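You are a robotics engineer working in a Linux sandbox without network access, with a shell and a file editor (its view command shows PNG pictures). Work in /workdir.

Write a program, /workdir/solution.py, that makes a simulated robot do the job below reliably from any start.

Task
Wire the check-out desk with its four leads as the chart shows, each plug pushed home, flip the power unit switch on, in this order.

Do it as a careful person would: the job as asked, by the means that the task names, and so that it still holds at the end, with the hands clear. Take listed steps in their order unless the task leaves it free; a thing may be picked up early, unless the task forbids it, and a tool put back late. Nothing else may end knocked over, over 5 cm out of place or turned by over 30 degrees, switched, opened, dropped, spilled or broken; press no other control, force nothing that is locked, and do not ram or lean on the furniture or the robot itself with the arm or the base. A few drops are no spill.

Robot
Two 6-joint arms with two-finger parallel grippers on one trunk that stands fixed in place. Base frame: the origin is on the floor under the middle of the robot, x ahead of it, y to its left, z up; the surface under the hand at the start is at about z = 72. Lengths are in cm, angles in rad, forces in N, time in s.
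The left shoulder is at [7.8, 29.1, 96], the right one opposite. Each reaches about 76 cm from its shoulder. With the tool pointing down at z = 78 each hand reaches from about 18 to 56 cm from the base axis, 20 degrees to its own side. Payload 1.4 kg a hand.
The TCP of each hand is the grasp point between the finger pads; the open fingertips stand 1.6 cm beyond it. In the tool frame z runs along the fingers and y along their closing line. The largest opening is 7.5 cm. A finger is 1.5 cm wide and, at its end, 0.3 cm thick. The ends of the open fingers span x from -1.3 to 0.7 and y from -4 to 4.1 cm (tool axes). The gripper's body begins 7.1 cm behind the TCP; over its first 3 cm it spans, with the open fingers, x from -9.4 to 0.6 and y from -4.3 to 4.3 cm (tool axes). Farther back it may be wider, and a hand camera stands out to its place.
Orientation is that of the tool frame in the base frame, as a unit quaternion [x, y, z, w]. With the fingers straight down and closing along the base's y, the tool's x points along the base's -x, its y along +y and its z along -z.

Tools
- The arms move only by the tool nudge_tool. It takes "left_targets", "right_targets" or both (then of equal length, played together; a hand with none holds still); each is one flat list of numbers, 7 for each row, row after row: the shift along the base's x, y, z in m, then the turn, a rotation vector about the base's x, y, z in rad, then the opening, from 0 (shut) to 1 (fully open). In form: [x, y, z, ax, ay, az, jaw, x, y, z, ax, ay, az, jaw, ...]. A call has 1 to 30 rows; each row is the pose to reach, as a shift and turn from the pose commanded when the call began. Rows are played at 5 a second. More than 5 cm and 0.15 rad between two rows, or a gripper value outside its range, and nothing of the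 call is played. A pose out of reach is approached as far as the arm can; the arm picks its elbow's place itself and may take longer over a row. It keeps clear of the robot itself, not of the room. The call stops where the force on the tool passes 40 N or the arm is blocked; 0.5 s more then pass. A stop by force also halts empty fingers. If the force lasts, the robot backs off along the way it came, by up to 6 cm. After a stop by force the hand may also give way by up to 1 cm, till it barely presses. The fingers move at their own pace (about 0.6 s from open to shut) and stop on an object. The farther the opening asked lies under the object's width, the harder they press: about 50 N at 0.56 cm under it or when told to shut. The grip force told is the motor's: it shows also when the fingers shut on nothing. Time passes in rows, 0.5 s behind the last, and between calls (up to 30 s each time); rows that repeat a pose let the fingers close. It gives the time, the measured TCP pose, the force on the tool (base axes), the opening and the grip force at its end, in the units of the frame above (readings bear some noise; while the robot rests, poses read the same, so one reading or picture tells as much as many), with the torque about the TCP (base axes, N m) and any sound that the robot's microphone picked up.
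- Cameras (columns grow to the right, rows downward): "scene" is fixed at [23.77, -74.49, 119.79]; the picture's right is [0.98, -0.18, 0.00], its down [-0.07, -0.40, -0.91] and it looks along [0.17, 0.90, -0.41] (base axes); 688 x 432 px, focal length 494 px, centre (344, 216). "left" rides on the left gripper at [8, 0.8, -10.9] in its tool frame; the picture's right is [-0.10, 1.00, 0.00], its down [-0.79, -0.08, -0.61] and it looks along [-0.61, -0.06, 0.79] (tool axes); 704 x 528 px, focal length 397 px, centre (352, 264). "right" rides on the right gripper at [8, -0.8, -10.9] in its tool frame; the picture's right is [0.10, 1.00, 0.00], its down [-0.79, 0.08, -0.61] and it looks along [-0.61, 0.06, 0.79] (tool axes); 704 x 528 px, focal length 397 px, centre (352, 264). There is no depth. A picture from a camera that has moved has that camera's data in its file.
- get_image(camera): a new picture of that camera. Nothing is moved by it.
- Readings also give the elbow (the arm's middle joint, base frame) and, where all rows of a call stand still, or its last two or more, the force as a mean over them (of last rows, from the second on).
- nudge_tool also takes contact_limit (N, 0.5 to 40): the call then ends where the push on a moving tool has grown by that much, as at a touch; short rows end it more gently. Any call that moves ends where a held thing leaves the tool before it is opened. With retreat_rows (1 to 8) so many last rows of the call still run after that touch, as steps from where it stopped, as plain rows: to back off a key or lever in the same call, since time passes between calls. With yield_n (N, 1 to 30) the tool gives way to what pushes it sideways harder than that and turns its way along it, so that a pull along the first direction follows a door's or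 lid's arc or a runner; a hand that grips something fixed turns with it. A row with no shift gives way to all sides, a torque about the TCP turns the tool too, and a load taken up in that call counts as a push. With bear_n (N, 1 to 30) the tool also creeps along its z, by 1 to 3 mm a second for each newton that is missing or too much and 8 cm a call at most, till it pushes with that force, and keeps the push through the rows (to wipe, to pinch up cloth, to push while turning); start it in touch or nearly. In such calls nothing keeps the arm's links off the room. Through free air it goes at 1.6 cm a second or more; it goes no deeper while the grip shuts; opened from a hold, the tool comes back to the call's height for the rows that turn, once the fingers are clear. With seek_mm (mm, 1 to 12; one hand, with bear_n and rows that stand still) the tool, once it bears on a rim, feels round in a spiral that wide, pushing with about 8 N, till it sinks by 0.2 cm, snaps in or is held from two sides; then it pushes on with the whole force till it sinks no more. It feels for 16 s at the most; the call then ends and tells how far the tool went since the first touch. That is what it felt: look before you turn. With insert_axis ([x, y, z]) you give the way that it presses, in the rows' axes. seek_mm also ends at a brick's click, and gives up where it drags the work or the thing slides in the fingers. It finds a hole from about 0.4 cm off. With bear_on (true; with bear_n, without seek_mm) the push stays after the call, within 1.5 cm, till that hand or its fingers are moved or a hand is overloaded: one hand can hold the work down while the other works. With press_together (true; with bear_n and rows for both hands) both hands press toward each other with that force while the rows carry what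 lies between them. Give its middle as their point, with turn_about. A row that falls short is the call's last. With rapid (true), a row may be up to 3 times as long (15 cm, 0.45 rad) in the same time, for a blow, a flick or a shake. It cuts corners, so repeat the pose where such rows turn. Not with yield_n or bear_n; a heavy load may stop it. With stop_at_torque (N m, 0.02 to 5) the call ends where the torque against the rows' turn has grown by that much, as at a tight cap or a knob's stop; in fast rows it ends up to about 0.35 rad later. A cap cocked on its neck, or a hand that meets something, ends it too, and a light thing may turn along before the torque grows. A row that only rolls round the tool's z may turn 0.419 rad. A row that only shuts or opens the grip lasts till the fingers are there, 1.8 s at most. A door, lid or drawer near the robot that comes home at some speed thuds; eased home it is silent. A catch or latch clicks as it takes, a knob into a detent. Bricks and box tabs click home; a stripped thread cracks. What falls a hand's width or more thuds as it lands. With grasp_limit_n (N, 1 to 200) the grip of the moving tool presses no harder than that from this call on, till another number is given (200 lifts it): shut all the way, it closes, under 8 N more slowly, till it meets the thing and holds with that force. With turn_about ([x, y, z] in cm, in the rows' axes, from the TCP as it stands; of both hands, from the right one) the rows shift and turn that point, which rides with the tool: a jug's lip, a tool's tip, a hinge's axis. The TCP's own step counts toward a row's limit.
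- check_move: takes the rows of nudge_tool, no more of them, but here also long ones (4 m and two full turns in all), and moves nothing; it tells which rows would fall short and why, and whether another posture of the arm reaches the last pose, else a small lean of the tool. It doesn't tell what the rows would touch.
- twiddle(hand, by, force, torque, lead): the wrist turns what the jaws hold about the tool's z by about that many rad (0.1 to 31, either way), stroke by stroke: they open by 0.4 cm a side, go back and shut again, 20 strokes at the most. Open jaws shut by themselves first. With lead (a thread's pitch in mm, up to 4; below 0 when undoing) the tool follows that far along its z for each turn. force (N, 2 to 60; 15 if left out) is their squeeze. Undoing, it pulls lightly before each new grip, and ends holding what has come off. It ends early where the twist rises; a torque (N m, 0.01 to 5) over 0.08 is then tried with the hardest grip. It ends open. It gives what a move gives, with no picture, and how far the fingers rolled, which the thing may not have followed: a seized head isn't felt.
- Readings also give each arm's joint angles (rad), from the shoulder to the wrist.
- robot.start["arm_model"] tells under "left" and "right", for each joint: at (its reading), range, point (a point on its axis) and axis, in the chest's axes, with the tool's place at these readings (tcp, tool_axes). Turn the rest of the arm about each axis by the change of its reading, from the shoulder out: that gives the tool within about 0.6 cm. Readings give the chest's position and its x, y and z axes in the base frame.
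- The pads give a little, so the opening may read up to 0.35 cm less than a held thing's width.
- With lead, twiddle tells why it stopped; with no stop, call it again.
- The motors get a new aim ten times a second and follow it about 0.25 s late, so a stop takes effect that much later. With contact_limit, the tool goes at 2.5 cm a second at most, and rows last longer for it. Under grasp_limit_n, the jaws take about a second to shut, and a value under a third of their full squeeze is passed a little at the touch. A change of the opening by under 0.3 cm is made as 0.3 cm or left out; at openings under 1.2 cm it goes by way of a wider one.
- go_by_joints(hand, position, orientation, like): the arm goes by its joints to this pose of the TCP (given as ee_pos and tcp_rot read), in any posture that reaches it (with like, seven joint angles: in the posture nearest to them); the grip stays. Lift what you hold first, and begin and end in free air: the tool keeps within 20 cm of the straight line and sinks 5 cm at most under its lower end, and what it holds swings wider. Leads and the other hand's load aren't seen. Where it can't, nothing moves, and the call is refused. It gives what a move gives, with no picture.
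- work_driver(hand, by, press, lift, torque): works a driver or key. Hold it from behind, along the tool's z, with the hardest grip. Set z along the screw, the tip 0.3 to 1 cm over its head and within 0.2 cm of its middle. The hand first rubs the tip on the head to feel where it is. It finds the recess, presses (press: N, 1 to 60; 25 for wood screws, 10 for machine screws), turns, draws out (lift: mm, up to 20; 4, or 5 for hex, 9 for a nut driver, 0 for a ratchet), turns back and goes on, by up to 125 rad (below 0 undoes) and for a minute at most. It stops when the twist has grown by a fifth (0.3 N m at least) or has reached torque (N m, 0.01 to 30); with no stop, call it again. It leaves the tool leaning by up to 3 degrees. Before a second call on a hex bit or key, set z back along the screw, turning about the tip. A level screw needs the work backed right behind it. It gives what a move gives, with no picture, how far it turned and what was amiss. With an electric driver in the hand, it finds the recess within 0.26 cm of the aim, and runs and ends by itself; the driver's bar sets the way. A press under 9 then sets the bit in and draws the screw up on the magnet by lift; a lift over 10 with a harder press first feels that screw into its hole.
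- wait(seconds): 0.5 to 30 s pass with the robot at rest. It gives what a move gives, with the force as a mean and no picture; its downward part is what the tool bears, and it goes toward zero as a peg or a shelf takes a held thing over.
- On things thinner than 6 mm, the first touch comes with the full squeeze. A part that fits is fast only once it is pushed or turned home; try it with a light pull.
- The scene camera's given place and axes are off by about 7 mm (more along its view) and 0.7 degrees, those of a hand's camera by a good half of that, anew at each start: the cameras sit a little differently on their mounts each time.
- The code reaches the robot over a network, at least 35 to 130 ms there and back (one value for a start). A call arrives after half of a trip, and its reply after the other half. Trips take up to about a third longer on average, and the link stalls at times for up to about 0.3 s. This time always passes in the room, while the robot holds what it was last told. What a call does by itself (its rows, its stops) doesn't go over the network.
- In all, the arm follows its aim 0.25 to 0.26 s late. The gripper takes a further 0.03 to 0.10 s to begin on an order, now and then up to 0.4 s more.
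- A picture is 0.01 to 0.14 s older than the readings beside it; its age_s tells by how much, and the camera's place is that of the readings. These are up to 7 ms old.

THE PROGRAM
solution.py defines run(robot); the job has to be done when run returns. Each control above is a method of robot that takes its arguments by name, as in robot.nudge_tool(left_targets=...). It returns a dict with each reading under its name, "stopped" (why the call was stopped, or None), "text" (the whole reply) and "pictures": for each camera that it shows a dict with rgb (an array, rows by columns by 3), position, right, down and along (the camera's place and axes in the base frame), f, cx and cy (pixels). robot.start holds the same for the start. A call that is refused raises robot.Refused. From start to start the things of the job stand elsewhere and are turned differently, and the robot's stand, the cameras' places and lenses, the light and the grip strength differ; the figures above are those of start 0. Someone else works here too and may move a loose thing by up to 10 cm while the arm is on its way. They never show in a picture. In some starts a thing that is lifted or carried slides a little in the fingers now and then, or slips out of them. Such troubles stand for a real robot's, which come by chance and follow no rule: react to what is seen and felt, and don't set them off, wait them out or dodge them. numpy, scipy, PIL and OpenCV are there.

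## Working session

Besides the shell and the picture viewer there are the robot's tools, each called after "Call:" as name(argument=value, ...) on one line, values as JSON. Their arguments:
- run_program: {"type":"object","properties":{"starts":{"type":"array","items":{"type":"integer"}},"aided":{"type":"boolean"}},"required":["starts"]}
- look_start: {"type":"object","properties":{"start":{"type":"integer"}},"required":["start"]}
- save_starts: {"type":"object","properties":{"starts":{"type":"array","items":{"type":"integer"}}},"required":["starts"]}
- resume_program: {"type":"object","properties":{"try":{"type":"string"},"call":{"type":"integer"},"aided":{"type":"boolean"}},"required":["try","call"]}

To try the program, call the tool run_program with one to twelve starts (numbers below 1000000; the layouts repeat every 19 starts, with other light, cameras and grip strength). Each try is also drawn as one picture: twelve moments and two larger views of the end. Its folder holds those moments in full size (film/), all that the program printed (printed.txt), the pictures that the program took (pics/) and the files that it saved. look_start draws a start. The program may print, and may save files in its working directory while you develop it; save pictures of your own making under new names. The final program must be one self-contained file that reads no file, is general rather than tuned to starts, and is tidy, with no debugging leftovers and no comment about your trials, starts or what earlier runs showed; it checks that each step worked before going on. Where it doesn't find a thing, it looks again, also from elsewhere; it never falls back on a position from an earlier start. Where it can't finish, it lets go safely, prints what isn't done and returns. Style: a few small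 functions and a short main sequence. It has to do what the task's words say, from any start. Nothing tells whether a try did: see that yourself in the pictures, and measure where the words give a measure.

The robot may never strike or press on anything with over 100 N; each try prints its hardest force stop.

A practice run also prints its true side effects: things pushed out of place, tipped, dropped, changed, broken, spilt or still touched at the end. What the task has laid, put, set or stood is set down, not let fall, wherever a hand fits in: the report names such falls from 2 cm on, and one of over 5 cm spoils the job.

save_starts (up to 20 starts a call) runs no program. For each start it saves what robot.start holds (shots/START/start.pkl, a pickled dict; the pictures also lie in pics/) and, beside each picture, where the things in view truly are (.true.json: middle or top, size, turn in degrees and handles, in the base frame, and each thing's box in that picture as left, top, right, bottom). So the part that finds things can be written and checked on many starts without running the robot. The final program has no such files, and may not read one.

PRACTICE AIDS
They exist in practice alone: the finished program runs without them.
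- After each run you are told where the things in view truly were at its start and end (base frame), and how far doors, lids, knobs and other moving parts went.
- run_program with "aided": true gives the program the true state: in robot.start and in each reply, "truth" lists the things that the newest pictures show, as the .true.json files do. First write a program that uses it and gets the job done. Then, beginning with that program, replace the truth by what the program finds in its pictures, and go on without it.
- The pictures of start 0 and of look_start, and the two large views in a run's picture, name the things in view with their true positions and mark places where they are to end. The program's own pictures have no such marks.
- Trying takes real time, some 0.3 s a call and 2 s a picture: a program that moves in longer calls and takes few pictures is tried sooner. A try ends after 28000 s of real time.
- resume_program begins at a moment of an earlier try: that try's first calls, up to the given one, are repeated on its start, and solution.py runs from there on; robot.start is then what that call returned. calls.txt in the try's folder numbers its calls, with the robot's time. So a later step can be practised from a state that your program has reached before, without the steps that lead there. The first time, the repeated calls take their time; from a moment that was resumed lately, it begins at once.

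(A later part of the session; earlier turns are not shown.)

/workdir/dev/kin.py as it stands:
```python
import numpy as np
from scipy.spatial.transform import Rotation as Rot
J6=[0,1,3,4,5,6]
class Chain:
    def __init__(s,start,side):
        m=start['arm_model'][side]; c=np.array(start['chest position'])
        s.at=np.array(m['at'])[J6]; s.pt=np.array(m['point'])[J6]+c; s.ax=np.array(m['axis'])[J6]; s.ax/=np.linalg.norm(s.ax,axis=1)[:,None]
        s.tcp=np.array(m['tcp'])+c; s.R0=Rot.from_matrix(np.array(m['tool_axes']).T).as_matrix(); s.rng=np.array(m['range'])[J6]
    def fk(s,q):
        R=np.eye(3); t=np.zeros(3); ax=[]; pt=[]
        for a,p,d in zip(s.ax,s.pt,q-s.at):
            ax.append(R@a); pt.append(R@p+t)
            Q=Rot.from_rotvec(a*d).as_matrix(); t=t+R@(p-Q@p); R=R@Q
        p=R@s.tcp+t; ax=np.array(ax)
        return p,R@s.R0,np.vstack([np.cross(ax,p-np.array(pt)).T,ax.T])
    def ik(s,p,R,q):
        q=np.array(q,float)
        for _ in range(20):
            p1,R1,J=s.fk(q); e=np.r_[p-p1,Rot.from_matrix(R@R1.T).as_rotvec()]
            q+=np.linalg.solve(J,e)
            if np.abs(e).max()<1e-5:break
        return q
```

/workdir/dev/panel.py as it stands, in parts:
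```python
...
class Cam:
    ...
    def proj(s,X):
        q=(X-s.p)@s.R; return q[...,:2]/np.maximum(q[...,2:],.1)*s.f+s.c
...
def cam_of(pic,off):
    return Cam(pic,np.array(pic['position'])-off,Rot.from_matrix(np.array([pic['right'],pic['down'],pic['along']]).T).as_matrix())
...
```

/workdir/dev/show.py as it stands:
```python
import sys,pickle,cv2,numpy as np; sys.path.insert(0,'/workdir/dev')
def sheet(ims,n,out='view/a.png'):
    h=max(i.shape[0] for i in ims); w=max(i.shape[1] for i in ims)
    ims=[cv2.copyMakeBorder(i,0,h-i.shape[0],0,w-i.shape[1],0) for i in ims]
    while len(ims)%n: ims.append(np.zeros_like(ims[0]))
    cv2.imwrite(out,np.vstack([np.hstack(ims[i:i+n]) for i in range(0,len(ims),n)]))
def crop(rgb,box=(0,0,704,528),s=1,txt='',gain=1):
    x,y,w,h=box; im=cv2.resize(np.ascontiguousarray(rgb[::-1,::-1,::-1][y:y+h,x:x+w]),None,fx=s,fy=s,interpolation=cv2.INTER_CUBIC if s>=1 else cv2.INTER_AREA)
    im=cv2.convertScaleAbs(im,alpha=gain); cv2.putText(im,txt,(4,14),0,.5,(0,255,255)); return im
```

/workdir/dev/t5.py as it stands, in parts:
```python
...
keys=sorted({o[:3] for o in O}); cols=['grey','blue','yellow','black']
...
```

```bash
cd /workdir; cat dev/t4.py dev/t5.py dev/t3.py dev/base.py; cat runs/005_start0/log.txt | cut -c1-220 | tail -70; python -c "
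import pickle
s=pickle.load(open('shots/0/start.pkl','rb'))
print(s.keys()); 
for t in s.get('truth',[]): print(t)
print(s['arm_model']['right'])
"; ls shots/0 shots/0/pics
```

```text
import sys,pickle,json,glob; sys.path.insert(0,'dev')
from panel import *
np.set_printoptions(precision=2,suppress=True,linewidth=200)
def apex(g,u):
    w=cv2.GaussianBlur(g[170:290,u-45:u+45],(0,0),.7)
    dark=np.percentile(w[95:],20); 
    light=np.median(w[:25]); m=(w<(dark+light)/2).astype('u1')
    m=cv2.morphologyEx(m,cv2.MORPH_OPEN,np.ones((2,2)))
    n,l,st,_=cv2.connectedComponentsWithStats(m); k=np.bincount(l[-8:][l[-8:]>0]).argmax()
    big=cv2.resize(w,None,fx=4,fy=4,interpolation=cv2.INTER_CUBIC)<(dark+light)/2
    big&=cv2.resize(cv2.dilate((l==k).astype('u1'),np.ones((3,3))),None,fx=4,fy=4,interpolation=0)>0
    v,uu=np.nonzero(big); top=v<v.min()+8
    return np.array([(uu[top].mean()+.5)/4-.5+u-45,(v.min())/4-.5+170]),top.sum()/16
col={}; SV=[]; tips={'left':[],'right':[]}
for s in range(19):
    d=pickle.load(open(f'shots/{s}/start.pkl','rb'))
    sw=[t for f in glob.glob(f'shots/{s}/pics/*.true.json') for t in json.load(open(f))['things'] if 'switch' in t['name']][0]['centre']
    off=np.array([sw[0]-3.5,sw[1]+37.5,75])
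    for side in('left','right'):
        pic=d['pictures'][side]; c=locate(cam_of(pic,off)); T=json.load(open(f'shots/{s}/pics/000_{side}.true.json'))['things']; SV.append((s,side,c,off,T))
        rgb=cv2.GaussianBlur(pic['rgb'].astype('f4'),(0,0),1); desk=np.median(rgb[20:180,150:550].reshape(-1,3),0)
        for t in T:
            if 'plug' not in t['name']: continue
            u,v=c.proj(np.array(t['centre'])-off+[0,0,.4]).round().astype(int)
            if 10<u<690 and 10<v<200:
                l=np.log(rgb[v,u]/desk); col.setdefault(t['name'],[]).append([l[1],l[0]-l[1],l[2]-l[1]])
        l=np.log(rgb[300,200]/desk); col.setdefault('finger',[]).append([l[1],l[0]-l[1],l[2]-l[1]])
        l=np.log(rgb[20:180:7,150:550:7].reshape(-1,3)/desk); col.setdefault('desk',[]).extend(np.c_[l[:,1],l[:,0]-l[:,1],l[:,2]-l[:,1]])
        g=cv2.cvtColor(pic['rgb'],cv2.COLOR_RGB2GRAY).astype('f4'); (a,wa),(b,wb)=apex(g,250),apex(g,455)
        if wa<16 and wb<16 and 190<np.linalg.norm(a-b)<230:
            ra,rb=[np.r_[(x-c.c)/c.f,1] for x in(a,b)]
            p=np.array(d[side+'_ee_pos']); R=Rot.from_quat(d[side+'_tcp_rot']).as_matrix(); c0=cam_of(pic,0); mR=R.T@c0.R; mp=R.T@(c0.p-p)
            k=np.linalg.lstsq(np.c_[mR@ra,-mR@rb],[0,-7.7,0],rcond=None)[0]
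            tips[side].append(np.r_[mp+(mR@ra*k[0]+mR@rb*k[1])/2,np.linalg.norm(mR@ra*k[0]-mR@rb*k[1]+[0,7.7,0]),s])
for k,v in col.items(): print(k,len(v),np.percentile(v,[3,50,97],axis=0).T.round(2).tolist())
for k,v in tips.items(): print(k,len(v),np.mean(v,0),np.std(v,0)); print(np.array(v).T)
pickle.dump(SV,open('dev/sv.pkl','wb'))
import sys,pickle; sys.path.insert(0,'dev')
from plug import *
import plug
from show import *
np.set_printoptions(precision=3,suppress=True,linewidth=200)
V=[(st,c,rep['off']+[50,10,75],rep['truth']) for st,side,rep,c in pickle.load(open('dev/views.pkl','rb'))]
O=[]; ims=[]
for st,c,off,T in V:
    t=tones(c)
    for th in T:
        if 'plug' not in th['name']: continue
        col=th['name'].split()[0]; R=rm([0,0,np.radians(th['yaw']+90)]); p=np.array(th['centre'])-off+R[:,0]*.0; p[2]=DESK+BODY[col][2]/2
        u,v=c.proj(p)
        if not(50<u<650 and 45<v<185) or np.linalg.norm(p-c.p)>26: continue
        p1,R1,q,(X,N,uv,e)=fit_plug(c,t,col,p,R,np.array([.5,.5,.3,.01,.01,.1]))
        if q>.7: O.append((st,col,tuple(th['centre']),c,p,R,X,N,uv))
        if len(ims)<24 and (len(O)%4==0 or q<.6):
            im=cv2.resize(c.pic['rgb'][:,:,::-1],None,fx=2,fy=2,interpolation=cv2.INTER_CUBIC)
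            for a,b in zip(uv,e): cv2.circle(im,tuple((a*2+.5).round().astype(int)),1,(0,255,0) if abs(b)<1 else (0,0,255),-1)
            im=im[max(0,int(2*v)-110):int(2*v)+110,max(0,int(2*u)-110):int(2*u)+110].copy(); cv2.putText(im,'%.2f'%q,(3,14),0,.5,(0,0,255)); ims.append(im)
sheet(ims,8); print(len(O))
keys=sorted({o[:3] for o in O}); cols=['grey','blue','yellow','black']
def res(x):
    r=[]; plug.ROUND=x[13]
    for st,col,k,c,p,R,X,N,uv in O:
        i=keys.index((st,col,k)); size=x[3*cols.index(col):][:3]; d=x[16+3*i:][:3]
        P=np.r_[p[:2]+d[:2]+x[14:16],x[12]+size[2]/2]; X2=X/(BODY[col]/2-.15)*(size/2-x[13])
        e=((edge_at(c,P,R@rm([0,0,d[2]]),X2,N)-uv)*N).sum(1)/.5; r.append(e/(1+e*e/2)**.25/3)
    return np.r_[np.concatenate(r),(x[16:].reshape(-1,3)/[.05,.05,.01]).ravel(),(x[13]-.15)/.02]
s=least_squares(res,np.r_[np.ravel([BODY[c] for c in cols]),DESK,.15,0,0,np.zeros(3*len(keys))])
print(s.x[:12].reshape(4,3),s.x[12:16]); 
for c in cols: print(c,np.array([s.x[16+3*i:][:3] for i,k in enumerate(keys) if k[1]==c]).T)
import sys,pickle,time,json,glob; sys.path.insert(0,'dev')
from panel import *
V=pickle.load(open('dev/views.pkl','rb'))
tiles={}
for st,side,rep,c in V:
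    if st!=8: continue
    for t in rep['truth']:
        if 'plug' not in t['name']: continue
        P=np.array(t['centre'])-rep['off']-[50,10,74.6]; u,v=c.proj(P)
        if not(60<u<640 and 50<v<200): continue
        d=P-c.p; tiles.setdefault(t['name'],[]).append((np.degrees(np.arctan2(-d[2],np.hypot(*d[:2]))),np.degrees(np.arctan2(d[1],d[0])),t,P,c))
rows=[]
for n,L in tiles.items():
    L.sort(key=lambda a:-a[0]); row=[]
    for el,az,t,P,c in [L[0],min(L,key=lambda a:abs(a[1])),max(L,key=lambda a:abs(a[1]))]:
        a=np.radians(t['yaw']+90); S=60
        U,Vv=np.meshgrid((np.arange(8*S)-4*S)/S,(2*S-np.arange(4*S))/S)
        X=np.stack([P[0]+U*np.cos(a)-Vv*np.sin(a),P[1]+U*np.sin(a)+Vv*np.cos(a),np.full_like(U,-2.6+t['size'][1])],-1)
        m=c.proj(X).astype('f4'); im=cv2.remap(c.pic['rgb'],m[...,0],m[...,1],cv2.INTER_CUBIC)[:,:,::-1].copy()
        for k in range(8): cv2.line(im,(k*S,0),(k*S,10),(0,0,255))
        for k in range(4): cv2.line(im,(0,k*S),(10,k*S),(0,0,255))
        cv2.putText(im,'%.0f %.0f'%(el,az),(20,30),0,.5,(0,0,255)); row.append(im)
    rows.append(np.hstack(row))
cv2.imwrite('view/a.png',np.vstack(rows))
import numpy as np, pickle, os, time
from scipy.spatial.transform import Rotation as Rot
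DOWN=np.diag([-1.,1,-1])
def ori(tilt,yaw=0.,roll=0.):
    return Rot.from_euler('z',yaw,degrees=True).as_matrix()@Rot.from_euler('x',roll,degrees=True).as_matrix()@Rot.from_euler('y',-tilt,degrees=True).as_matrix()@DOWN
class Arm:
    def __init__(s,robot,side):
        s.r=robot; s.side=side; s.note(robot.start); s.cp=s.p.copy(); s.cR=s.R.copy(); s.jaw=1.
    def note(s,rep):
        s.rep=rep; s.p=np.array(rep[s.side+'_ee_pos'],float); s.R=Rot.from_quat(rep[s.side+'_tcp_rot']).as_matrix()
    def rows(s,p,R,jaw,step=3.,hold=0):
        d=np.array(p,float)-s.cp; w=Rot.from_matrix(R@s.cR.T).as_rotvec()
        n=int(max(1,np.ceil(np.linalg.norm(d)/step),np.ceil(np.linalg.norm(w)/.12)))
        rows=[[*(d*k/n/100),*(w*k/n),jaw] for k in range(1,n+1)]
        rows+=[rows[-1]]*hold
        return [float(x) for r in rows for x in r]
    def go(s,p,R=None,jaw=None,step=3.,hold=0,**kw):
        R=s.cR if R is None else R; jaw=s.jaw if jaw is None else jaw
        rep=s.r.nudge_tool(**{s.side+'_targets':s.rows(p,R,jaw,step,hold)},**kw)
        s.note(rep); s.cp=np.array(p,float); s.cR=R; s.jaw=jaw
        print(s.side,'t',rep['t'],'cmd',np.round(s.cp,2),'err',np.round(s.p-s.cp,2),np.round(np.degrees(Rot.from_matrix(s.R@s.cR.T).as_rotvec()),1),'F',rep[s.side+'_ft_force'],rep['stopped'],list(rep['pictures']))
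        return rep
LOG=[]
def snap(robot,cam,tag=''):
    rep=robot.get_image(camera=cam)
    LOG.append((tag,cam,rep))
    return rep
def save(name='log.pkl'):
    pickle.dump(LOG,open(name,'wb'))
 look  side 14 0.13 tcp [ -8.96 -11.17   4.02] surprise [ 0.   -0.    0.01] [-0.01 -0.12 -0.06]
r 15.6 at [ -9.44 -30.65  -0.61] e [-0.55  3.67 -0.58 -4.59 -0.59 -0.73] F [-12.1  -0.4  18.3] gap 3.77 
 look  low 34 0.10 tcp [ -9.43 -30.62  -0.58] surprise [0.01 0.03 0.03] [-0.02 -0.05 -0.  ]
 look  side 16 0.14 tcp [ -8.97 -11.19   4.04] surprise [-0.01 -0.    0.01] [-0.01  0.01  0.02]
r 17.2 at [ -9.44 -30.64  -0.62] e [-0.58  4.5  -0.45 -5.33 -0.63 -0.75] F [-11.3  -1.1  22.2] gap 3.77 
 look  low 34 0.10 tcp [ -9.43 -30.63  -0.58] surprise [0.   0.01 0.03] [-0.   -0.02  0.  ]
 look  side 16 0.13 tcp [ -8.96 -11.21   4.05] surprise [-0.01  0.01  0.03] [ 0.    0.06 -0.  ]
r 19.1 at [ -9.42 -30.63  -0.53] e [-0.58  2.97 -0.81 -4.04 -0.62 -0.74] F [-11.7   0.   15.1] gap 3.77 
r 20.9 at [ -9.19 -30.72  -0.51] e [-0.29  2.87 -0.67 -3.74 -0.43 -0.49] F [-8.3 -1.1 14.5] gap 1.7 
 look  shut 30 0.09 tcp [ -9.2  -30.73  -0.58] surprise [-0.   -0.01 -0.06] [0.02 0.03 0.01]
 look  side 16 0.14 tcp [ -8.94 -11.25   4.05] surprise [ 0.01 -0.01 -0.01] [ 0.01  0.01 -0.  ]
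r 23.4 at [ -8.8  -30.37   1.88] e [ 0.25 -1.25 -0.89  0.85 -0.43  0.61] F [ 0.5 -0.4 -5.2] gap 1.7 
 look  lifted 31 0.11 tcp [ -8.76 -30.59   1.73] surprise [ 0.04 -0.22 -0.11] [-0.05  0.12 -0.19]
l 25.1 at [ -6.83 -10.93   4.18] e [-0.19  1.38 -1.05 -0.69  0.6   0.81] F [-6.6  4.   1.8] gap 7.51 
r 26.7 at [ -6.36 -22.96   1.59] e [ 3.97  6.4  -9.11  6.21  4.72 10.38] F [-3.9 -3.1  2.7] gap 1.7 
 look  front 13 0.15 tcp [ -6.5  -22.82   1.54] surprise [-0.08  0.21 -0.03] [0.13 0.04 0.29]
   target [ -5.43 -20.2    0.85]
r 28.1 at [ -6.03 -22.86   1.49] e [ 3.77  6.23 -9.04  5.85  4.7   9.81] F [-5.8 -2.5  2.3] gap 1.7 
 look  front 13 0.12 tcp [ -6.2  -22.72   1.47] surprise [-0.14  0.16 -0.05] [-0.08  0.09  0.08]
   target [ -4.93 -20.2    0.85]
r 29.5 at [ -5.71 -22.73   1.55] e [ 3.58  6.22 -8.81  5.6   4.55  9.51] F [-4.9 -1.3  1.7] gap 1.7 
 look  front 13 0.12 tcp [ -5.76 -22.74   1.56] surprise [-0.01  0.02  0.01] [-0.03 -0.03 -0.09]
   target [ -4.63 -20.2    0.85]
r 30.9 at [ -5.47 -22.73   1.62] e [ 3.55  6.33 -8.87  5.64  4.41  9.33] F [-4.7 -1.6  1.8] gap 1.7 
 look  front 14 0.14 tcp [ -5.51 -22.72   1.63] surprise [-0.02  0.    0.01] [ 0.03 -0.01  0.04]
   target [ -4.43 -20.2    0.85]
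r 32.4 at [ -5.32 -22.76   1.6 ] e [ 3.52  6.36 -9.01  5.7   4.29  9.12] F [-5.  -2.1  1.7] gap 1.7 
 look  front 14 0.16 tcp [ -5.31 -22.78   1.58] surprise [ 0.   -0.01 -0.02] [-0.01 -0.01 -0.03]
   target [ -4.23 -20.2    0.85]
r 33.8 at [ -5.18 -22.73   1.57] e [ 3.45  6.33 -9.01  5.61  4.28  9.01] F [-6.3 -1.7  1.9] gap 1.7 
 look  front 13 0.14 tcp [ -5.19 -22.74   1.6 ] surprise [ 0.   -0.02  0.05] [ 0.02 -0.05 -0.02]
   target [ -4.03 -20.2    0.85]
r 35.2 at [ -5.08 -22.72   1.55] e [ 3.43  6.32 -9.09  5.73  4.26  8.98] F [-6.  -2.7  1.7] gap 1.7 
 look  front 12 0.13 tcp [ -5.11 -22.71   1.51] surprise [-0.02  0.02 -0.04] [-0.03 -0.04 -0.  ]
   target [ -3.93 -20.2    0.85]
r 36.6 at [ -5.08 -22.7    1.51] e [ 3.38  6.26 -9.11  5.83  4.2   8.95] F [-5.2 -1.6  1.5] gap 1.7 
 look  front 12 0.14 tcp [ -5.09 -22.72   1.51] surprise [ 0. -0. -0.] [-0.   -0.01 -0.01]
   target [ -3.93 -20.2    0.85]
r 38.0 at [ -5.06 -22.71   1.51] e [ 3.41  6.24 -9.08  5.83  4.2   8.97] F [-5.5 -1.4  1. ] gap 1.7 
 look  front 12 0.14 tcp [ -5.08 -22.72   1.51] surprise [-0.01  0.    0.  ] [0. 0. 0.]
   target [ -3.93 -20.2    0.85]
 look  side 14 0.13 tcp [ -6.9  -11.26   4.2 ] surprise [-0.14 -0.33 -0.03] [-0.28  0.01 -0.53]
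r 39.8 at [ -4.51 -22.75   1.64] e [ 3.45  6.49 -9.26  5.95  4.11  8.81] F [-5.  -2.3  2. ] gap 1.7 
 look  push 10 0.14 tcp [ -4.51 -22.76   1.63] surprise [ 0.01 -0.01  0.  ] [ 0.03 -0.07 -0.02]
 look  side 13 0.12 tcp [ -6.89 -11.26   4.2 ] surprise [ 0.01  0.   -0.  ] [-0.    0.01 -0.  ]
[{'name': 'yellow plug', 'centre': [35.4, -2.8, 72.7], 'size': [1.8, 1.5, 5.5], 'yaw': -92.0, 'tilt': 90, 'foot_top_z': [72.0, 73.5]}, {'name': 'yellow plug', 'centre': [46.5, -12.4, 75.0], 'size': [1.8, 1.5, 5.5], 'yaw'
r 41.6 at [ -4.26 -22.78   1.49] e [ 3.26  6.42 -9.45  5.67  3.88  8.59] F [-7.6 -1.5  0.5] gap 1.7 
 look  push 9 0.14 tcp [ -4.29 -22.78   1.48] surprise [-0.04 -0.01 -0.01] [-0.01  0.07 -0.01]
 look  side 12 0.13 tcp [ -6.87 -11.27   4.2 ] surprise [-0.01 -0.    0.  ] [0.01 0.02 0.02]
[{'name': 'yellow plug', 'centre': [35.4, -2.8, 72.7], 'size': [1.8, 1.5, 5.5], 'yaw': -92.0, 'tilt': 90, 'foot_top_z': [72.0, 73.5]}, {'name': 'yellow plug', 'centre': [46.7, -12.5, 74.9], 'size': [1.8, 1.5, 5.5], 'yaw'
r 43.4 at [ -4.25 -22.85   1.26] e [ 3.11  6.34 -9.7   4.92  4.    8.42] F [-7.6 -2.1  1.9] gap 1.7 
 look  push 8 0.15 tcp [ -4.25 -22.83   1.29] surprise [0.02 0.03 0.02] [0.01 0.07 0.03]
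 look  side 12 0.15 tcp [ -6.86 -11.27   4.2 ] surprise [0.   0.01 0.  ] [-0.   -0.03 -0.01]
[{'name': 'yellow plug', 'centre': [35.4, -2.8, 72.7], 'size': [1.8, 1.5, 5.5], 'yaw': -92.0, 'tilt': 90, 'foot_top_z': [72.0, 73.5]}, {'name': 'yellow plug', 'centre': [46.7, -12.5, 74.6], 'size': [1.8, 1.5, 5.5], 'yaw'
r 45.2 at [ -4.17 -22.87   1.12] e [ 3.03  6.23 -9.64  3.91  4.35  8.55] F [-8.8 -1.3  2.5] gap 1.7 
 look  push 6 0.09 tcp [ -4.23 -22.86   1.1 ] surprise [-0.05  0.04 -0.01] [-0.01 -0.16 -0.06]
 look  side 11 0.14 tcp [ -6.85 -11.27   4.2 ] surprise [-0. -0.  0.] [0.02 0.04 0.02]
[{'name': 'yellow plug', 'centre': [35.4, -2.8, 72.7], 'size': [1.8, 1.5, 5.5], 'yaw': -92.0, 'tilt': 90, 'foot_top_z': [72.0, 73.5]}, {'name': 'yellow plug', 'centre': [46.7, -12.6, 74.4], 'size': [1.8, 1.5, 5.5], 'yaw'
r 47.0 at [ -4.2  -22.91   0.91] e [  2.88   6.29 -10.2    3.5    4.6    8.34] F [-8.8 -1.5  2. ] gap 1.7 
 look  push 6 0.08 tcp [ -4.2  -22.92   0.9 ] surprise [-0.01  0.   -0.  ] [0.03 0.   0.01]
 look  side 12 0.14 tcp [ -6.84 -11.28   4.2 ] surprise [ 0.01  0.01 -0.  ] [ 0.02 -0.01  0.  ]
[{'name': 'yellow plug', 'centre': [35.4, -2.8, 72.7], 'size': [1.8, 1.5, 5.5], 'yaw': -92.0, 'tilt': 90, 'foot_top_z': [72.0, 73.5]}, {'name': 'yellow plug', 'centre': [46.7, -12.6, 74.2], 'size': [1.8, 1.5, 5.5], 'yaw'
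r 49.2 at [ -4.11 -22.99   0.66] e [  2.6    6.35 -10.67   2.     4.93   8.32] F [-10.9  -2.3   3.1] gap 1.7 
 look  push 6 0.08 tcp [ -4.13 -22.98   0.65] surprise [-0.02  0.01  0.01] [0.04 0.07 0.03]
 look  side 12 0.13 tcp [ -6.82 -11.28   4.19] surprise [-0.01  0.01  0.02] [ 0.01 -0.09 -0.01]
[{'name': 'yellow plug', 'centre': [35.4, -2.8, 72.7], 'size': [1.8, 1.5, 5.5], 'yaw': -92.0, 'tilt': 90, 'foot_top_z': [72.0, 73.5]}, {'name': 'yellow plug', 'centre': [46.7, -12.7, 73.9], 'size': [1.8, 1.5, 5.5], 'yaw'
r 51.4 at [ -4.04 -23.05   0.33] e [  2.43   6.36 -11.32   0.74   5.48   8.17] F [-11.8  -1.6   3. ] gap 1.7 
 look  push 6 0.07 tcp [ -4.07 -23.05   0.33] surprise [-0.01  0.03  0.  ] [0.01 0.08 0.01]
 look  side 11 0.15 tcp [ -6.81 -11.28   4.19] surprise [0.   0.01 0.01] [-0.01  0.06  0.01]
[{'name': 'yellow plug', 'centre': [35.4, -2.8, 72.7], 'size': [1.8, 1.5, 5.5], 'yaw': -92.0, 'tilt': 90, 'foot_top_z': [72.0, 73.5]}, {'name': 'yellow plug', 'centre': [46.7, -12.8, 73.5], 'size': [1.8, 1.5, 5.5], 'yaw'
dict_keys(['stopped', 'text', 't', 'left_ee_pos', 'left_tcp_rot', 'left_ft_force', 'left_ft_torque', 'left_finger_gap', 'left_grasp_force', 'left_joint angles', 'left_elbow', 'right_ee_pos', 'right_tcp_rot', 'right_ft_force', 'right_ft_torque', 'right_finger_gap', 'right_grasp_force', 'right_joint angles', 'right_elbow', 'chest position', 'chest axes', 'pictures', 'arm_model'])
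{'at': [0.74805, 0.24819, 0.0, 1.5523, 1.33797, 1.57778, 0.73775], 'range': [[-2.58309, 3.01942], [-1.53589, 2.05949], [0.0, 0.0], [0.03491, 3.05433], [-1.53589, 1.53589], [0.03491, 3.10669], [-2.05949, 2.05949]], 'point': [[6.0, -30.0, -4.09], [7.46, -28.64, 0.0], [7.46, -28.64, 0.0], [12.22, -24.23, 25.59], [30.71, -7.07, 25.86], [33.62, -4.37, 18.47], [30.75, -7.06, 14.93]], 'axis': [[0.0, 0.0, 1.0], [-0.6802, 0.733, 0.0], [0.0, 0.0, 0.0], [-0.6802, 0.733, 0.0], [-0.6802, 0.733, 0.0], [-0.733, -0.6802, -0.0033], [0.0072, -0.0029, -1.0]], 'slides': [False, False, False, False, False, False, False], 'tcp': [26.44, -7.15, 1.8], 'tool_axes': [[-0.9999, -0.0103, -0.0071], [-0.0103, 0.9999, -0.003], [0.0072, -0.0029, -1.0]]}
shots/0:
pics
start.pkl

shots/0/pics:
000_left.json
000_left.png
000_left.true.json
000_right.json
000_right.png
000_right.true.json
000_scene.json
000_scene.png
000_scene.true.json
```

View /workdir/start0/pics/000_scene.png

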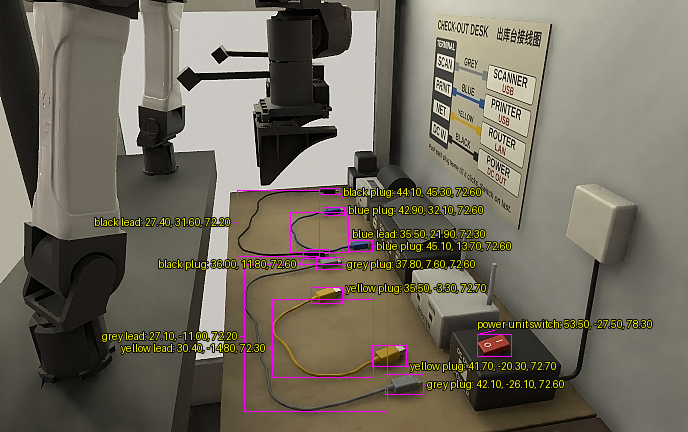

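```bash
cd /workdir; cat > dev/t6.py <<'E'
import sys,pickle,glob; sys.path.insert(0,'dev')
from panel import *
from kin import *
np.set_printoptions(precision=2,suppress=True,linewidth=200)
L=pickle.load(open('runs/005_start0/log.pkl','rb')); st=L[0][2]; C=Chain(st,'right')
M=[d for k,s,d in L if k=='move' and s=='right']
rows=[];ys=[];D=[]
for d in M:
    t=d['rep']['t']; e=d['aim']-d['q']; J=C.fk(d['q'])[2].copy(); J[:3]/=100
    W=np.r_[d['rep']['right_ft_force'],d['rep']['right_ft_torque']]
    print(t,'e',np.degrees(e),'W',W,'tau',-J.T@W, 'tauF',-J[:3].T@W[:3])
E
python dev/t6.py; python - <<'E'
import pickle,sys; sys.path.insert(0,'/workdir/dev')
L=pickle.load(open('/workdir/runs/005_start0/log.pkl','rb'))
print([d for k,s,d in L if k=='move'][5]['rep']['text'])
E
```

```text
5.2 e [-0.25  0.8   0.48 -0.82 -0.73 -0.64] W [-0.1   0.    2.8  -0.06  0.04 -0.08] tau [ 0.07  0.88  0.62  0.09 -0.07 -0.06] tauF [-0.01  0.94  0.67  0.14  0.01 -0.  ]
7.1 e [ 0.51  0.64  0.79 -1.27  0.74  0.79] W [ 0.6   0.    2.   -0.01  0.09  0.1 ] tau [-0.04  0.71  0.58  0.16  0.03  0.09] tauF [ 0.06  0.8   0.67  0.25 -0.03  0.01]
12.3 e [ 0.38  1.77  0.61 -2.18  0.31  0.65] W [-1.   -1.8  10.3  -0.08  0.12  0.09] tau [ 0.43  3.02  1.25  0.12 -0.25  0.17] tauF [ 0.52  3.16  1.39  0.26 -0.25  0.07]
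13.9 e [-0.25  2.84 -0.82 -3.8  -0.46 -0.63] W [-11.    -1.6   14.7   -0.09  -0.06  -0.1 ] tau [-0.42  2.54 -1.99 -1.74  0.1  -0.13] tauF [-0.52  2.51 -2.02 -1.77  0.23 -0.08]
15.6 e [-0.55  3.67 -0.58 -4.59 -0.59 -0.73] W [-12.1   -0.4   18.3   -0.26  -0.04  -0.12] tau [-0.92  3.53 -1.68 -1.77  0.18 -0.15] tauF [-1.04  3.56 -1.64 -1.74  0.47 -0.14]
17.2 e [-0.58  4.5  -0.45 -5.33 -0.63 -0.75] W [-11.3   -1.1   22.2   -0.34   0.05  -0.18] tau [-0.54  4.86 -0.76 -1.52 -0.04 -0.14] tauF [-0.72  5.   -0.62 -1.38  0.32 -0.1 ]
19.1 e [-0.58  2.97 -0.81 -4.04 -0.62 -0.74] W [-11.7    0.    15.1   -0.33  -0.05  -0.2 ] tau [-0.94  2.55 -2.09 -1.85  0.14 -0.21] tauF [-1.14  2.59 -2.05 -1.81  0.52 -0.16]
20.9 e [-0.29  2.87 -0.67 -3.74 -0.43 -0.49] W [-8.3  -1.1  14.5  -0.05 -0.04 -0.09] tau [-0.33  3.11 -0.79 -1.09  0.1  -0.12] tauF [-0.42  3.08 -0.82 -1.12  0.19 -0.06]
23.4 e [ 0.25 -1.25 -0.89  0.85 -0.43  0.61] W [ 0.5  -0.4  -5.2  -0.06 -0.08  0.04] tau [ 0.15 -1.66 -0.93 -0.18 -0.14  0.09] tauF [ 0.19 -1.72 -0.99 -0.25 -0.09  0.02]
26.7 e [ 3.97  6.4  -9.11  6.21  4.72 10.38] W [-3.9  -3.1   2.7   0.01  0.    0.09] tau [ 0.38  0.09 -1.37 -0.97 -0.17  0.19] tauF [ 0.47  0.08 -1.38 -0.98 -0.22  0.12]
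28.1 e [ 3.77  6.23 -9.04  5.85  4.7   9.81] W [-5.8  -2.5   2.3   0.09 -0.02  0.05] tau [-0.13 -0.3  -2.   -1.29  0.09  0.09] tauF [-0.08 -0.36 -2.06 -1.35  0.    0.09]
29.5 e [ 3.58  6.22 -8.81  5.6   4.55  9.51] W [-4.9  -1.3   1.7   0.05 -0.08  0.  ] tau [-0.36 -0.22 -1.54 -0.97  0.13  0.02] tauF [-0.36 -0.31 -1.63 -1.07  0.12  0.04]
30.9 e [ 3.55  6.33 -8.87  5.64  4.41  9.33] W [-4.7  -1.6   1.8   0.03 -0.07 -0.02] tau [-0.19 -0.18 -1.51 -0.97  0.05  0.02] tauF [-0.21 -0.26 -1.58 -1.05  0.06  0.05]
32.4 e [ 3.52  6.36 -9.01  5.7   4.29  9.12] W [-5.   -2.1   1.7   0.04 -0.07  0.  ] tau [-0.06 -0.31 -1.72 -1.09  0.01  0.06] tauF [-0.06 -0.4  -1.8  -1.17  0.    0.07]
33.8 e [ 3.45  6.33 -9.01  5.61  4.28  9.01] W [-6.3  -1.7   1.9   0.05 -0.06 -0.05] tau [-0.4  -0.44 -2.08 -1.32  0.15 -0.01] tauF [-0.45 -0.51 -2.16 -1.39  0.15  0.05]
35.2 e [ 3.43  6.32 -9.09  5.73  4.26  8.98] W [-6.   -2.7   1.7   0.06 -0.05 -0.03] tau [ 0.02 -0.56 -2.2  -1.37 -0.    0.04] tauF [-0.01 -0.63 -2.28 -1.45 -0.02  0.1 ]
36.6 e [ 3.38  6.26 -9.11  5.83  4.2   8.95] W [-5.2  -1.6   1.5   0.04 -0.08 -0.06] tau [-0.23 -0.38 -1.74 -1.09  0.07 -0.02] tauF [-0.29 -0.47 -1.83 -1.17  0.1   0.05]
38.0 e [ 3.41  6.24 -9.08  5.83  4.2   8.97] W [-5.5  -1.4   1.    0.04 -0.1  -0.06] tau [-0.36 -0.6  -1.92 -1.14  0.12 -0.03] tauF [-0.42 -0.71 -2.03 -1.25  0.15  0.04]
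39.8 e [ 3.45  6.49 -9.26  5.95  4.11  8.81] W [-5.   -2.3   2.    0.03 -0.08 -0.07] tau [ 0.1  -0.19 -1.66 -1.09 -0.07  0.01] tauF [ 0.03 -0.27 -1.74 -1.17 -0.04  0.08]
41.6 e [ 3.26  6.42 -9.45  5.67  3.88  8.59] W [-7.6  -1.5   0.5   0.   -0.09 -0.07] tau [-0.67 -1.22 -2.84 -1.66  0.21 -0.02] tauF [-0.74 -1.3  -2.92 -1.74  0.27  0.04]
43.4 e [ 3.11  6.34 -9.7   4.92  4.    8.42] W [-7.6  -2.1   1.9  -0.01 -0.09 -0.05] tau [-0.44 -0.71 -2.61 -1.66  0.1   0.03] tauF [-0.49 -0.79 -2.69 -1.73  0.17  0.07]
45.2 e [ 3.03  6.23 -9.64  3.91  4.35  8.55] W [-8.8  -1.3   2.5   0.   -0.09 -0.1 ] tau [-0.92 -0.63 -2.76 -1.82  0.29 -0.06] tauF [-1.02 -0.71 -2.84 -1.9   0.36  0.03]
47.0 e [  2.88   6.29 -10.2    3.5    4.6    8.34] W [-8.8  -1.5   2.   -0.01 -0.1  -0.08] tau [-0.85 -0.87 -2.92 -1.88  0.26 -0.03] tauF [-0.93 -0.96 -3.01 -1.96  0.34  0.03]
49.2 e [  2.6    6.35 -10.67   2.     4.93   8.32] W [-10.9   -2.3    3.1    0.02  -0.06  -0.1 ] tau [-0.86 -0.93 -3.58 -2.43  0.31 -0.04] tauF [-0.96 -0.99 -3.65 -2.49  0.35  0.06]
51.4 e [  2.43   6.36 -11.32   0.74   5.48   8.17] W [-11.8   -1.6    3.     0.01  -0.07  -0.06] tau [-1.33 -1.12 -3.82 -2.59  0.48 -0.04] tauF [-1.39 -1.19 -3.89 -2.66  0.52  0.02]
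t: 13.9
left_ee_pos: [40.64, -2.87, 79.56]
left_tcp_rot: [0.607, 0.754, -0.139, 0.207]
left_ft_force: [-4.8, 5.3, 1.5]
left_mean force: [-5.22, 4.88, 1.25]
left_ft_torque: [0.04, -0.02, 0.07]
left_finger_gap: 7.51
left_grasp_force: 0.1
left_joint angles: [0.721, 0.71, 0.0, 1.646, 0.346, 1.316, -0.578]
left_elbow: [20.38, 17.3, 115.99]
right_ee_pos: [40.48, -20.25, 73.62]
right_tcp_rot: [-0.16, 0.965, 0.028, 0.206]
right_ft_force: [-11.0, -1.6, 14.7]
right_mean force: [-9.57, -1.73, 14.08]
right_ft_torque: [-0.09, -0.06, -0.1]
right_finger_gap: 3.77
right_grasp_force: 0.0
right_joint angles: [0.278, 0.562, 0.0, 2.232, -0.07, 1.562, -0.051]
right_elbow: [21.39, -25.59, 118.3]
right joints allow a turn about the tool's z of: [2.094, -2.094]
chest position: [-0.03, 0.01, 96.0]
chest axes: [[1.0, 0.0, 0.0003], [0.0, 1.0, -0.0001], [-0.0003, 0.0001, 1.0]]
```

```bash
cd /workdir; cat > dev/t6.py <<'E'
import sys,pickle,glob; sys.path.insert(0,'dev')
from panel import *
from kin import *
np.set_printoptions(precision=2,suppress=True,linewidth=200)
L=pickle.load(open('runs/005_start0/log.pkl','rb')); st=L[0][2]; C={s:Chain(st,s) for s in('left','right')}
M=[(s,d) for k,s,d in L if k=='move' and (d['rep']['t']<24)]
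for mode in ('pinv','inv'):
    A=[];b=[]
    for s,d in M:
        e=d['aim']-d['q']; J=C[s].fk(d['q'])[2].copy(); J[:3]/=100
        G=np.linalg.pinv(J[:3].T) if mode=='pinv' else np.linalg.inv(J.T)[:3]
        A.append(-G*e); b.append(d['rep'].get(s+'_mean force',d['rep'][s+'_ft_force']))
    A=np.vstack(A); b=np.concatenate(b); K=np.linalg.lstsq(A,b,rcond=None)[0]; print(mode,K,(A@K-b).std()); print(np.c_[b.reshape(-1,3),(A@K).reshape(-1,3)])
E
python dev/t6.py
```

```text
pinv [ 136.49   59.93   97.43   20.99  -34.2  -337.49] 0.822811527439088
[[ -0.11  -0.72   1.94  -0.43  -0.67   3.65]
 [  0.12   0.92   2.4   -0.59   0.62   2.97]
 [  1.13  -1.02   2.35   1.33  -1.64   2.04]
 [ -4.4    4.12   1.14  -3.35   5.08   4.05]
 [ -0.78  -1.35   8.41  -1.58  -1.65   7.23]
 [ -9.57  -1.73  14.08  -9.5   -2.06  15.15]
 [-11.32  -1.01  18.84 -10.81  -0.81  18.49]
 [-11.22  -0.62  22.84 -12.08  -0.98  22.01]
 [-10.48  -0.2   16.7  -10.25  -0.47  15.78]
 [ -9.17  -1.19  14.7   -9.15  -1.49  14.9 ]
 [ -0.25  -1.08  -3.45  -0.45  -0.25  -3.93]]
inv [73.04 69.06 36.56 10.62 -0.43 -0.34] 1.1956321116942528
[[ -0.11  -0.72   1.94  -2.4   -0.52   2.52]
 [  0.12   0.92   2.4   -1.62   0.53   3.51]
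 [  1.13  -1.02   2.35   1.41  -1.67   3.69]
 [ -4.4    4.12   1.14  -7.17   6.81   2.46]
 [ -0.78  -1.35   8.41  -1.68  -2.     8.96]
 [ -9.57  -1.73  14.08  -8.59  -1.48  14.27]
 [-11.32  -1.01  18.84 -10.11  -0.71  18.33]
 [-11.22  -0.62  22.84 -11.65  -1.01  22.32]
 [-10.48  -0.2   16.7   -9.18  -0.31  14.97]
 [ -9.17  -1.19  14.7   -8.34  -1.21  14.35]
 [ -0.25  -1.08  -3.45   1.2   -0.65  -5.79]]
```

```bash
cd /workdir; rm -f view/a.png; python - <<'E'
import sys; sys.path.insert(0,'dev')
from show import *
from panel import *
L=pickle.load(open('runs/005_start0/log.pkl','rb'))
V=[d for k,s,d in L if k=='look' and s=='right']
print([(i,d['tag']) for i,d in enumerate(V)])
sheet([crop(V[i]['cam'].pic['rgb'],txt=V[i]['tag']) for i in(0,2,6,10)],2)
E
```

```text
[(0, 'high'), (1, 'above'), (2, 'around'), (3, 'low'), (4, 'low'), (5, 'low'), (6, 'shut'), (7, 'lifted'), (8, 'front'), (9, 'front'), (10, 'front'), (11, 'front'), (12, 'front'), (13, 'front'), (14, 'front'), (15, 'front'), (16, 'front'), (17, 'push'), (18, 'push'), (19, 'push'), (20, 'push'), (21, 'push'), (22, 'push'), (23, 'push')]
```

View /workdir/view/a.png

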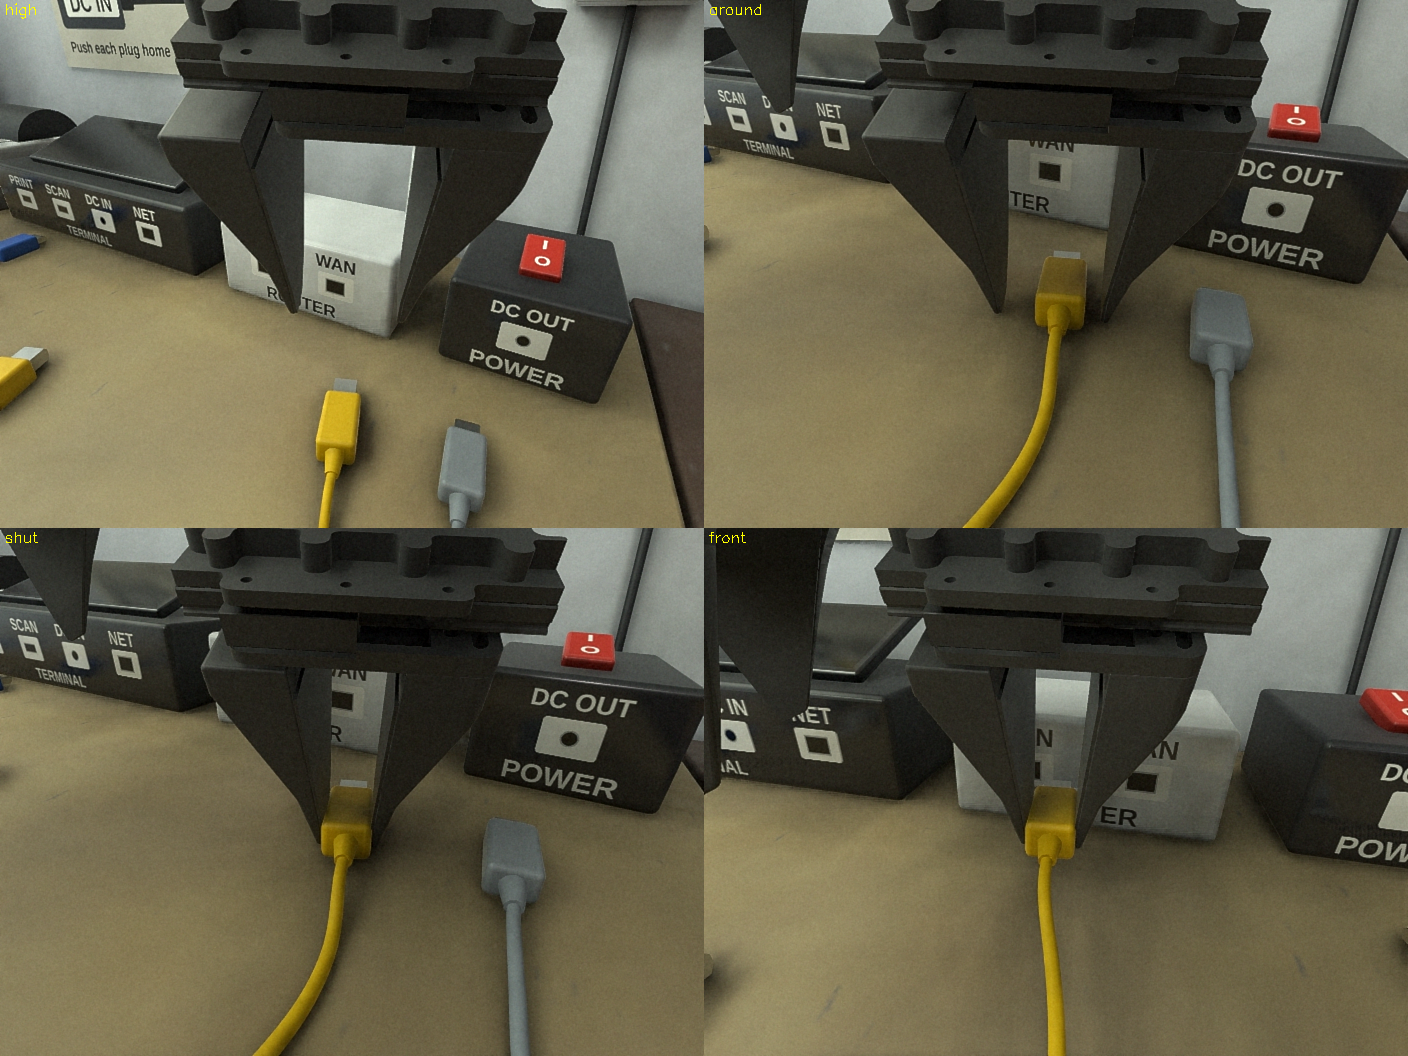

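```bash
cd /workdir; rm -f view/a.png; python - <<'E'
import sys,json,glob; sys.path.insert(0,'dev')
from show import *
from panel import *
SV=pickle.load(open('dev/sv.pkl','rb')); ims=[]
for s in range(19):
    T={}
    for f in glob.glob(f'shots/{s}/pics/*.true.json'):
        for t in json.load(open(f))['things']: T[(t['name'],tuple(t['centre']))]=t
    T=list(T.values()); sw=[t for t in T if 'switch' in t['name']][0]['centre']; off=np.array([sw[0]-4.1,sw[1]+37.5,75])
    P=sorted([(t['centre'][1]-off[1],t['centre'][0]-off[0],t['yaw']+90,t['name'][:3]) for t in T if 'plug' in t['name']])
    print(s,off[:2],' | '.join('%s %.0f,%.0f %+.0f'%(n,x,y,a) for y,x,a,n in P))
    d=pickle.load(open(f'shots/{s}/start.pkl','rb')); c=cam_of(d['pictures']['scene'],off)
    Y,X=np.meshgrid(45-np.arange(450)/5,3-np.arange(190)/5); uv=c.proj(np.stack([X,Y,X*0-2.8],-1)).astype('f4')
    im=cv2.remap(c.pic['rgb'][:,:,::-1],uv[...,0],uv[...,1],cv2.INTER_CUBIC); cv2.putText(im,str(s),(4,14),0,.5,(0,255,255)); ims.append(im)
sheet(ims,4)
E
```

```text
0 [49.4 10. ] gre -7,-36 +7 | yel -8,-30 +20 | yel -14,-13 +20 | gre -12,-2 +7 | bla -13,2 -14 | blu -4,4 +7 | blu -6,22 +7 | bla -5,35 -14
1 [44.4 15. ] gre -9,-42 +5 | yel -8,-34 +17 | yel -13,-17 +17 | gre -12,-8 +5 | bla -11,-2 +9 | blu -6,12 -1 | blu -6,30 -1 | bla -17,32 +9
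2 [44.4 10. ] gre -12,-40 +4 | yel -5,-32 +8 | yel -8,-14 +8 | gre -14,-7 +4 | bla -14,1 -7 | blu -7,5 +8 | blu -10,24 +8 | bla -10,35 -7
3 [49.4 10. ] gre -5,-39 +2 | yel -6,-27 +33 | yel -16,-12 +34 | gre -6,-5 +2 | bla -16,2 -19 | blu -20,8 -17 | blu -16,25 -16 | bla -7,35 -12
4 [49.4 15. ] gre -16,-36 -10 | yel -5,-29 +11 | yel -9,-11 +11 | gre -9,-2 -10 | bla -13,4 -11 | blu -11,13 -9 | blu -8,31 -9 | bla -6,38 -11
5 [49.4 10. ] gre -4,-40 +0 | yel -11,-36 -4 | yel -10,-18 -5 | gre -4,-6 +0 | bla -14,-2 +4 | blu -7,4 +20 | blu -13,22 +20 | bla -17,33 +4
6 [44.4  5. ] gre -6,-40 -2 | yel -8,-34 +2 | yel -8,-16 +2 | gre -5,-6 -2 | bla -16,4 +5 | blu -18,10 -35 | blu -7,25 -36 | bla -19,38 +6
7 [49.4 10. ] gre -14,-40 -10 | yel -13,-28 -6 | yel -11,-10 -6 | gre -8,-6 -10 | bla -17,1 -15 | blu -14,5 +20 | blu -21,23 +20 | bla -8,34 -15
8 [49.4 10. ] gre -8,-41 +3 | yel -6,-31 +17 | yel -11,-14 +16 | gre -10,-7 +3 | bla -7,-1 +3 | blu -10,8 +7 | blu -12,26 +7 | bla -9,33 +3
9 [49.4 10. ] gre -12,-41 -11 | yel -13,-34 -4 | yel -12,-16 -4 | gre -5,-8 -11 | bla -9,4 -2 | blu -7,8 -1 | blu -6,26 -1 | bla -8,38 -2
10 [49.4 10. ] gre -10,-41 -9 | yel -5,-35 +9 | yel -8,-18 +9 | gre -5,-7 -9 | bla -16,-3 +3 | blu -6,11 +4 | blu -7,29 +4 | bla -18,31 +3
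11 [49.4 10. ] gre -12,-41 -3 | yel -5,-34 +15 | yel -9,-16 +15 | gre -10,-7 -3 | bla -18,3 -18 | blu -7,12 -7 | blu -4,31 -7 | bla -7,36 -18
12 [49.4  5. ] gre -8,-38 -7 | yel -15,-28 -32 | yel -7,-12 -30 | gre -6,-5 -11 | bla -6,1 +29 | blu -6,8 +19 | blu -12,25 +19 | bla -19,32 +24
13 [44.4 10. ] gre -9,-42 +2 | yel -9,-30 +18 | yel -14,-12 +18 | gre -10,-8 +1 | bla -5,-0 +19 | blu -14,5 +18 | blu -19,23 +19
14 [44.4 10. ] gre -9,-40 +4 | yel -8,-32 +8 | yel -10,-15 +8 | gre -11,-6 +4 | bla -12,-2 +14 | blu -15,7 +20 | blu -21,25 +20 | bla -20,31 +13
15 [44.4  5. ] gre -10,-38 +10 | yel -11,-33 +11 | yel -14,-16 +11 | gre -16,-4 +10 | bla -4,4 -1 | blu -18,11 -39 | blu -7,26 -37 | bla -4,38 -1
16 [49.4 10. ] gre -7,-41 -1 | yel -5,-34 +13 | yel -9,-16 +13 | gre -7,-7 -1 | bla -6,1 -1 | blu -11,10 -15 | blu -6,28 -15 | bla -6,36 -1
17 [49.4 10. ] gre -5,-40 +7 | yel -14,-35 -31 | yel -4,-20 -32 | gre -9,-6 +7 | bla -12,-2 +21 | blu -5,5 +10 | blu -8,23 +10 | bla -24,31 +20
18 [49.4 15. ] gre -10,-39 -2 | yel -8,-30 -7 | yel -5,-12 -7 | gre -9,-5 -2 | bla -14,-0 +14 | blu -10,13 +11 | blu -13,31 +11 | bla -22,33 +14
```

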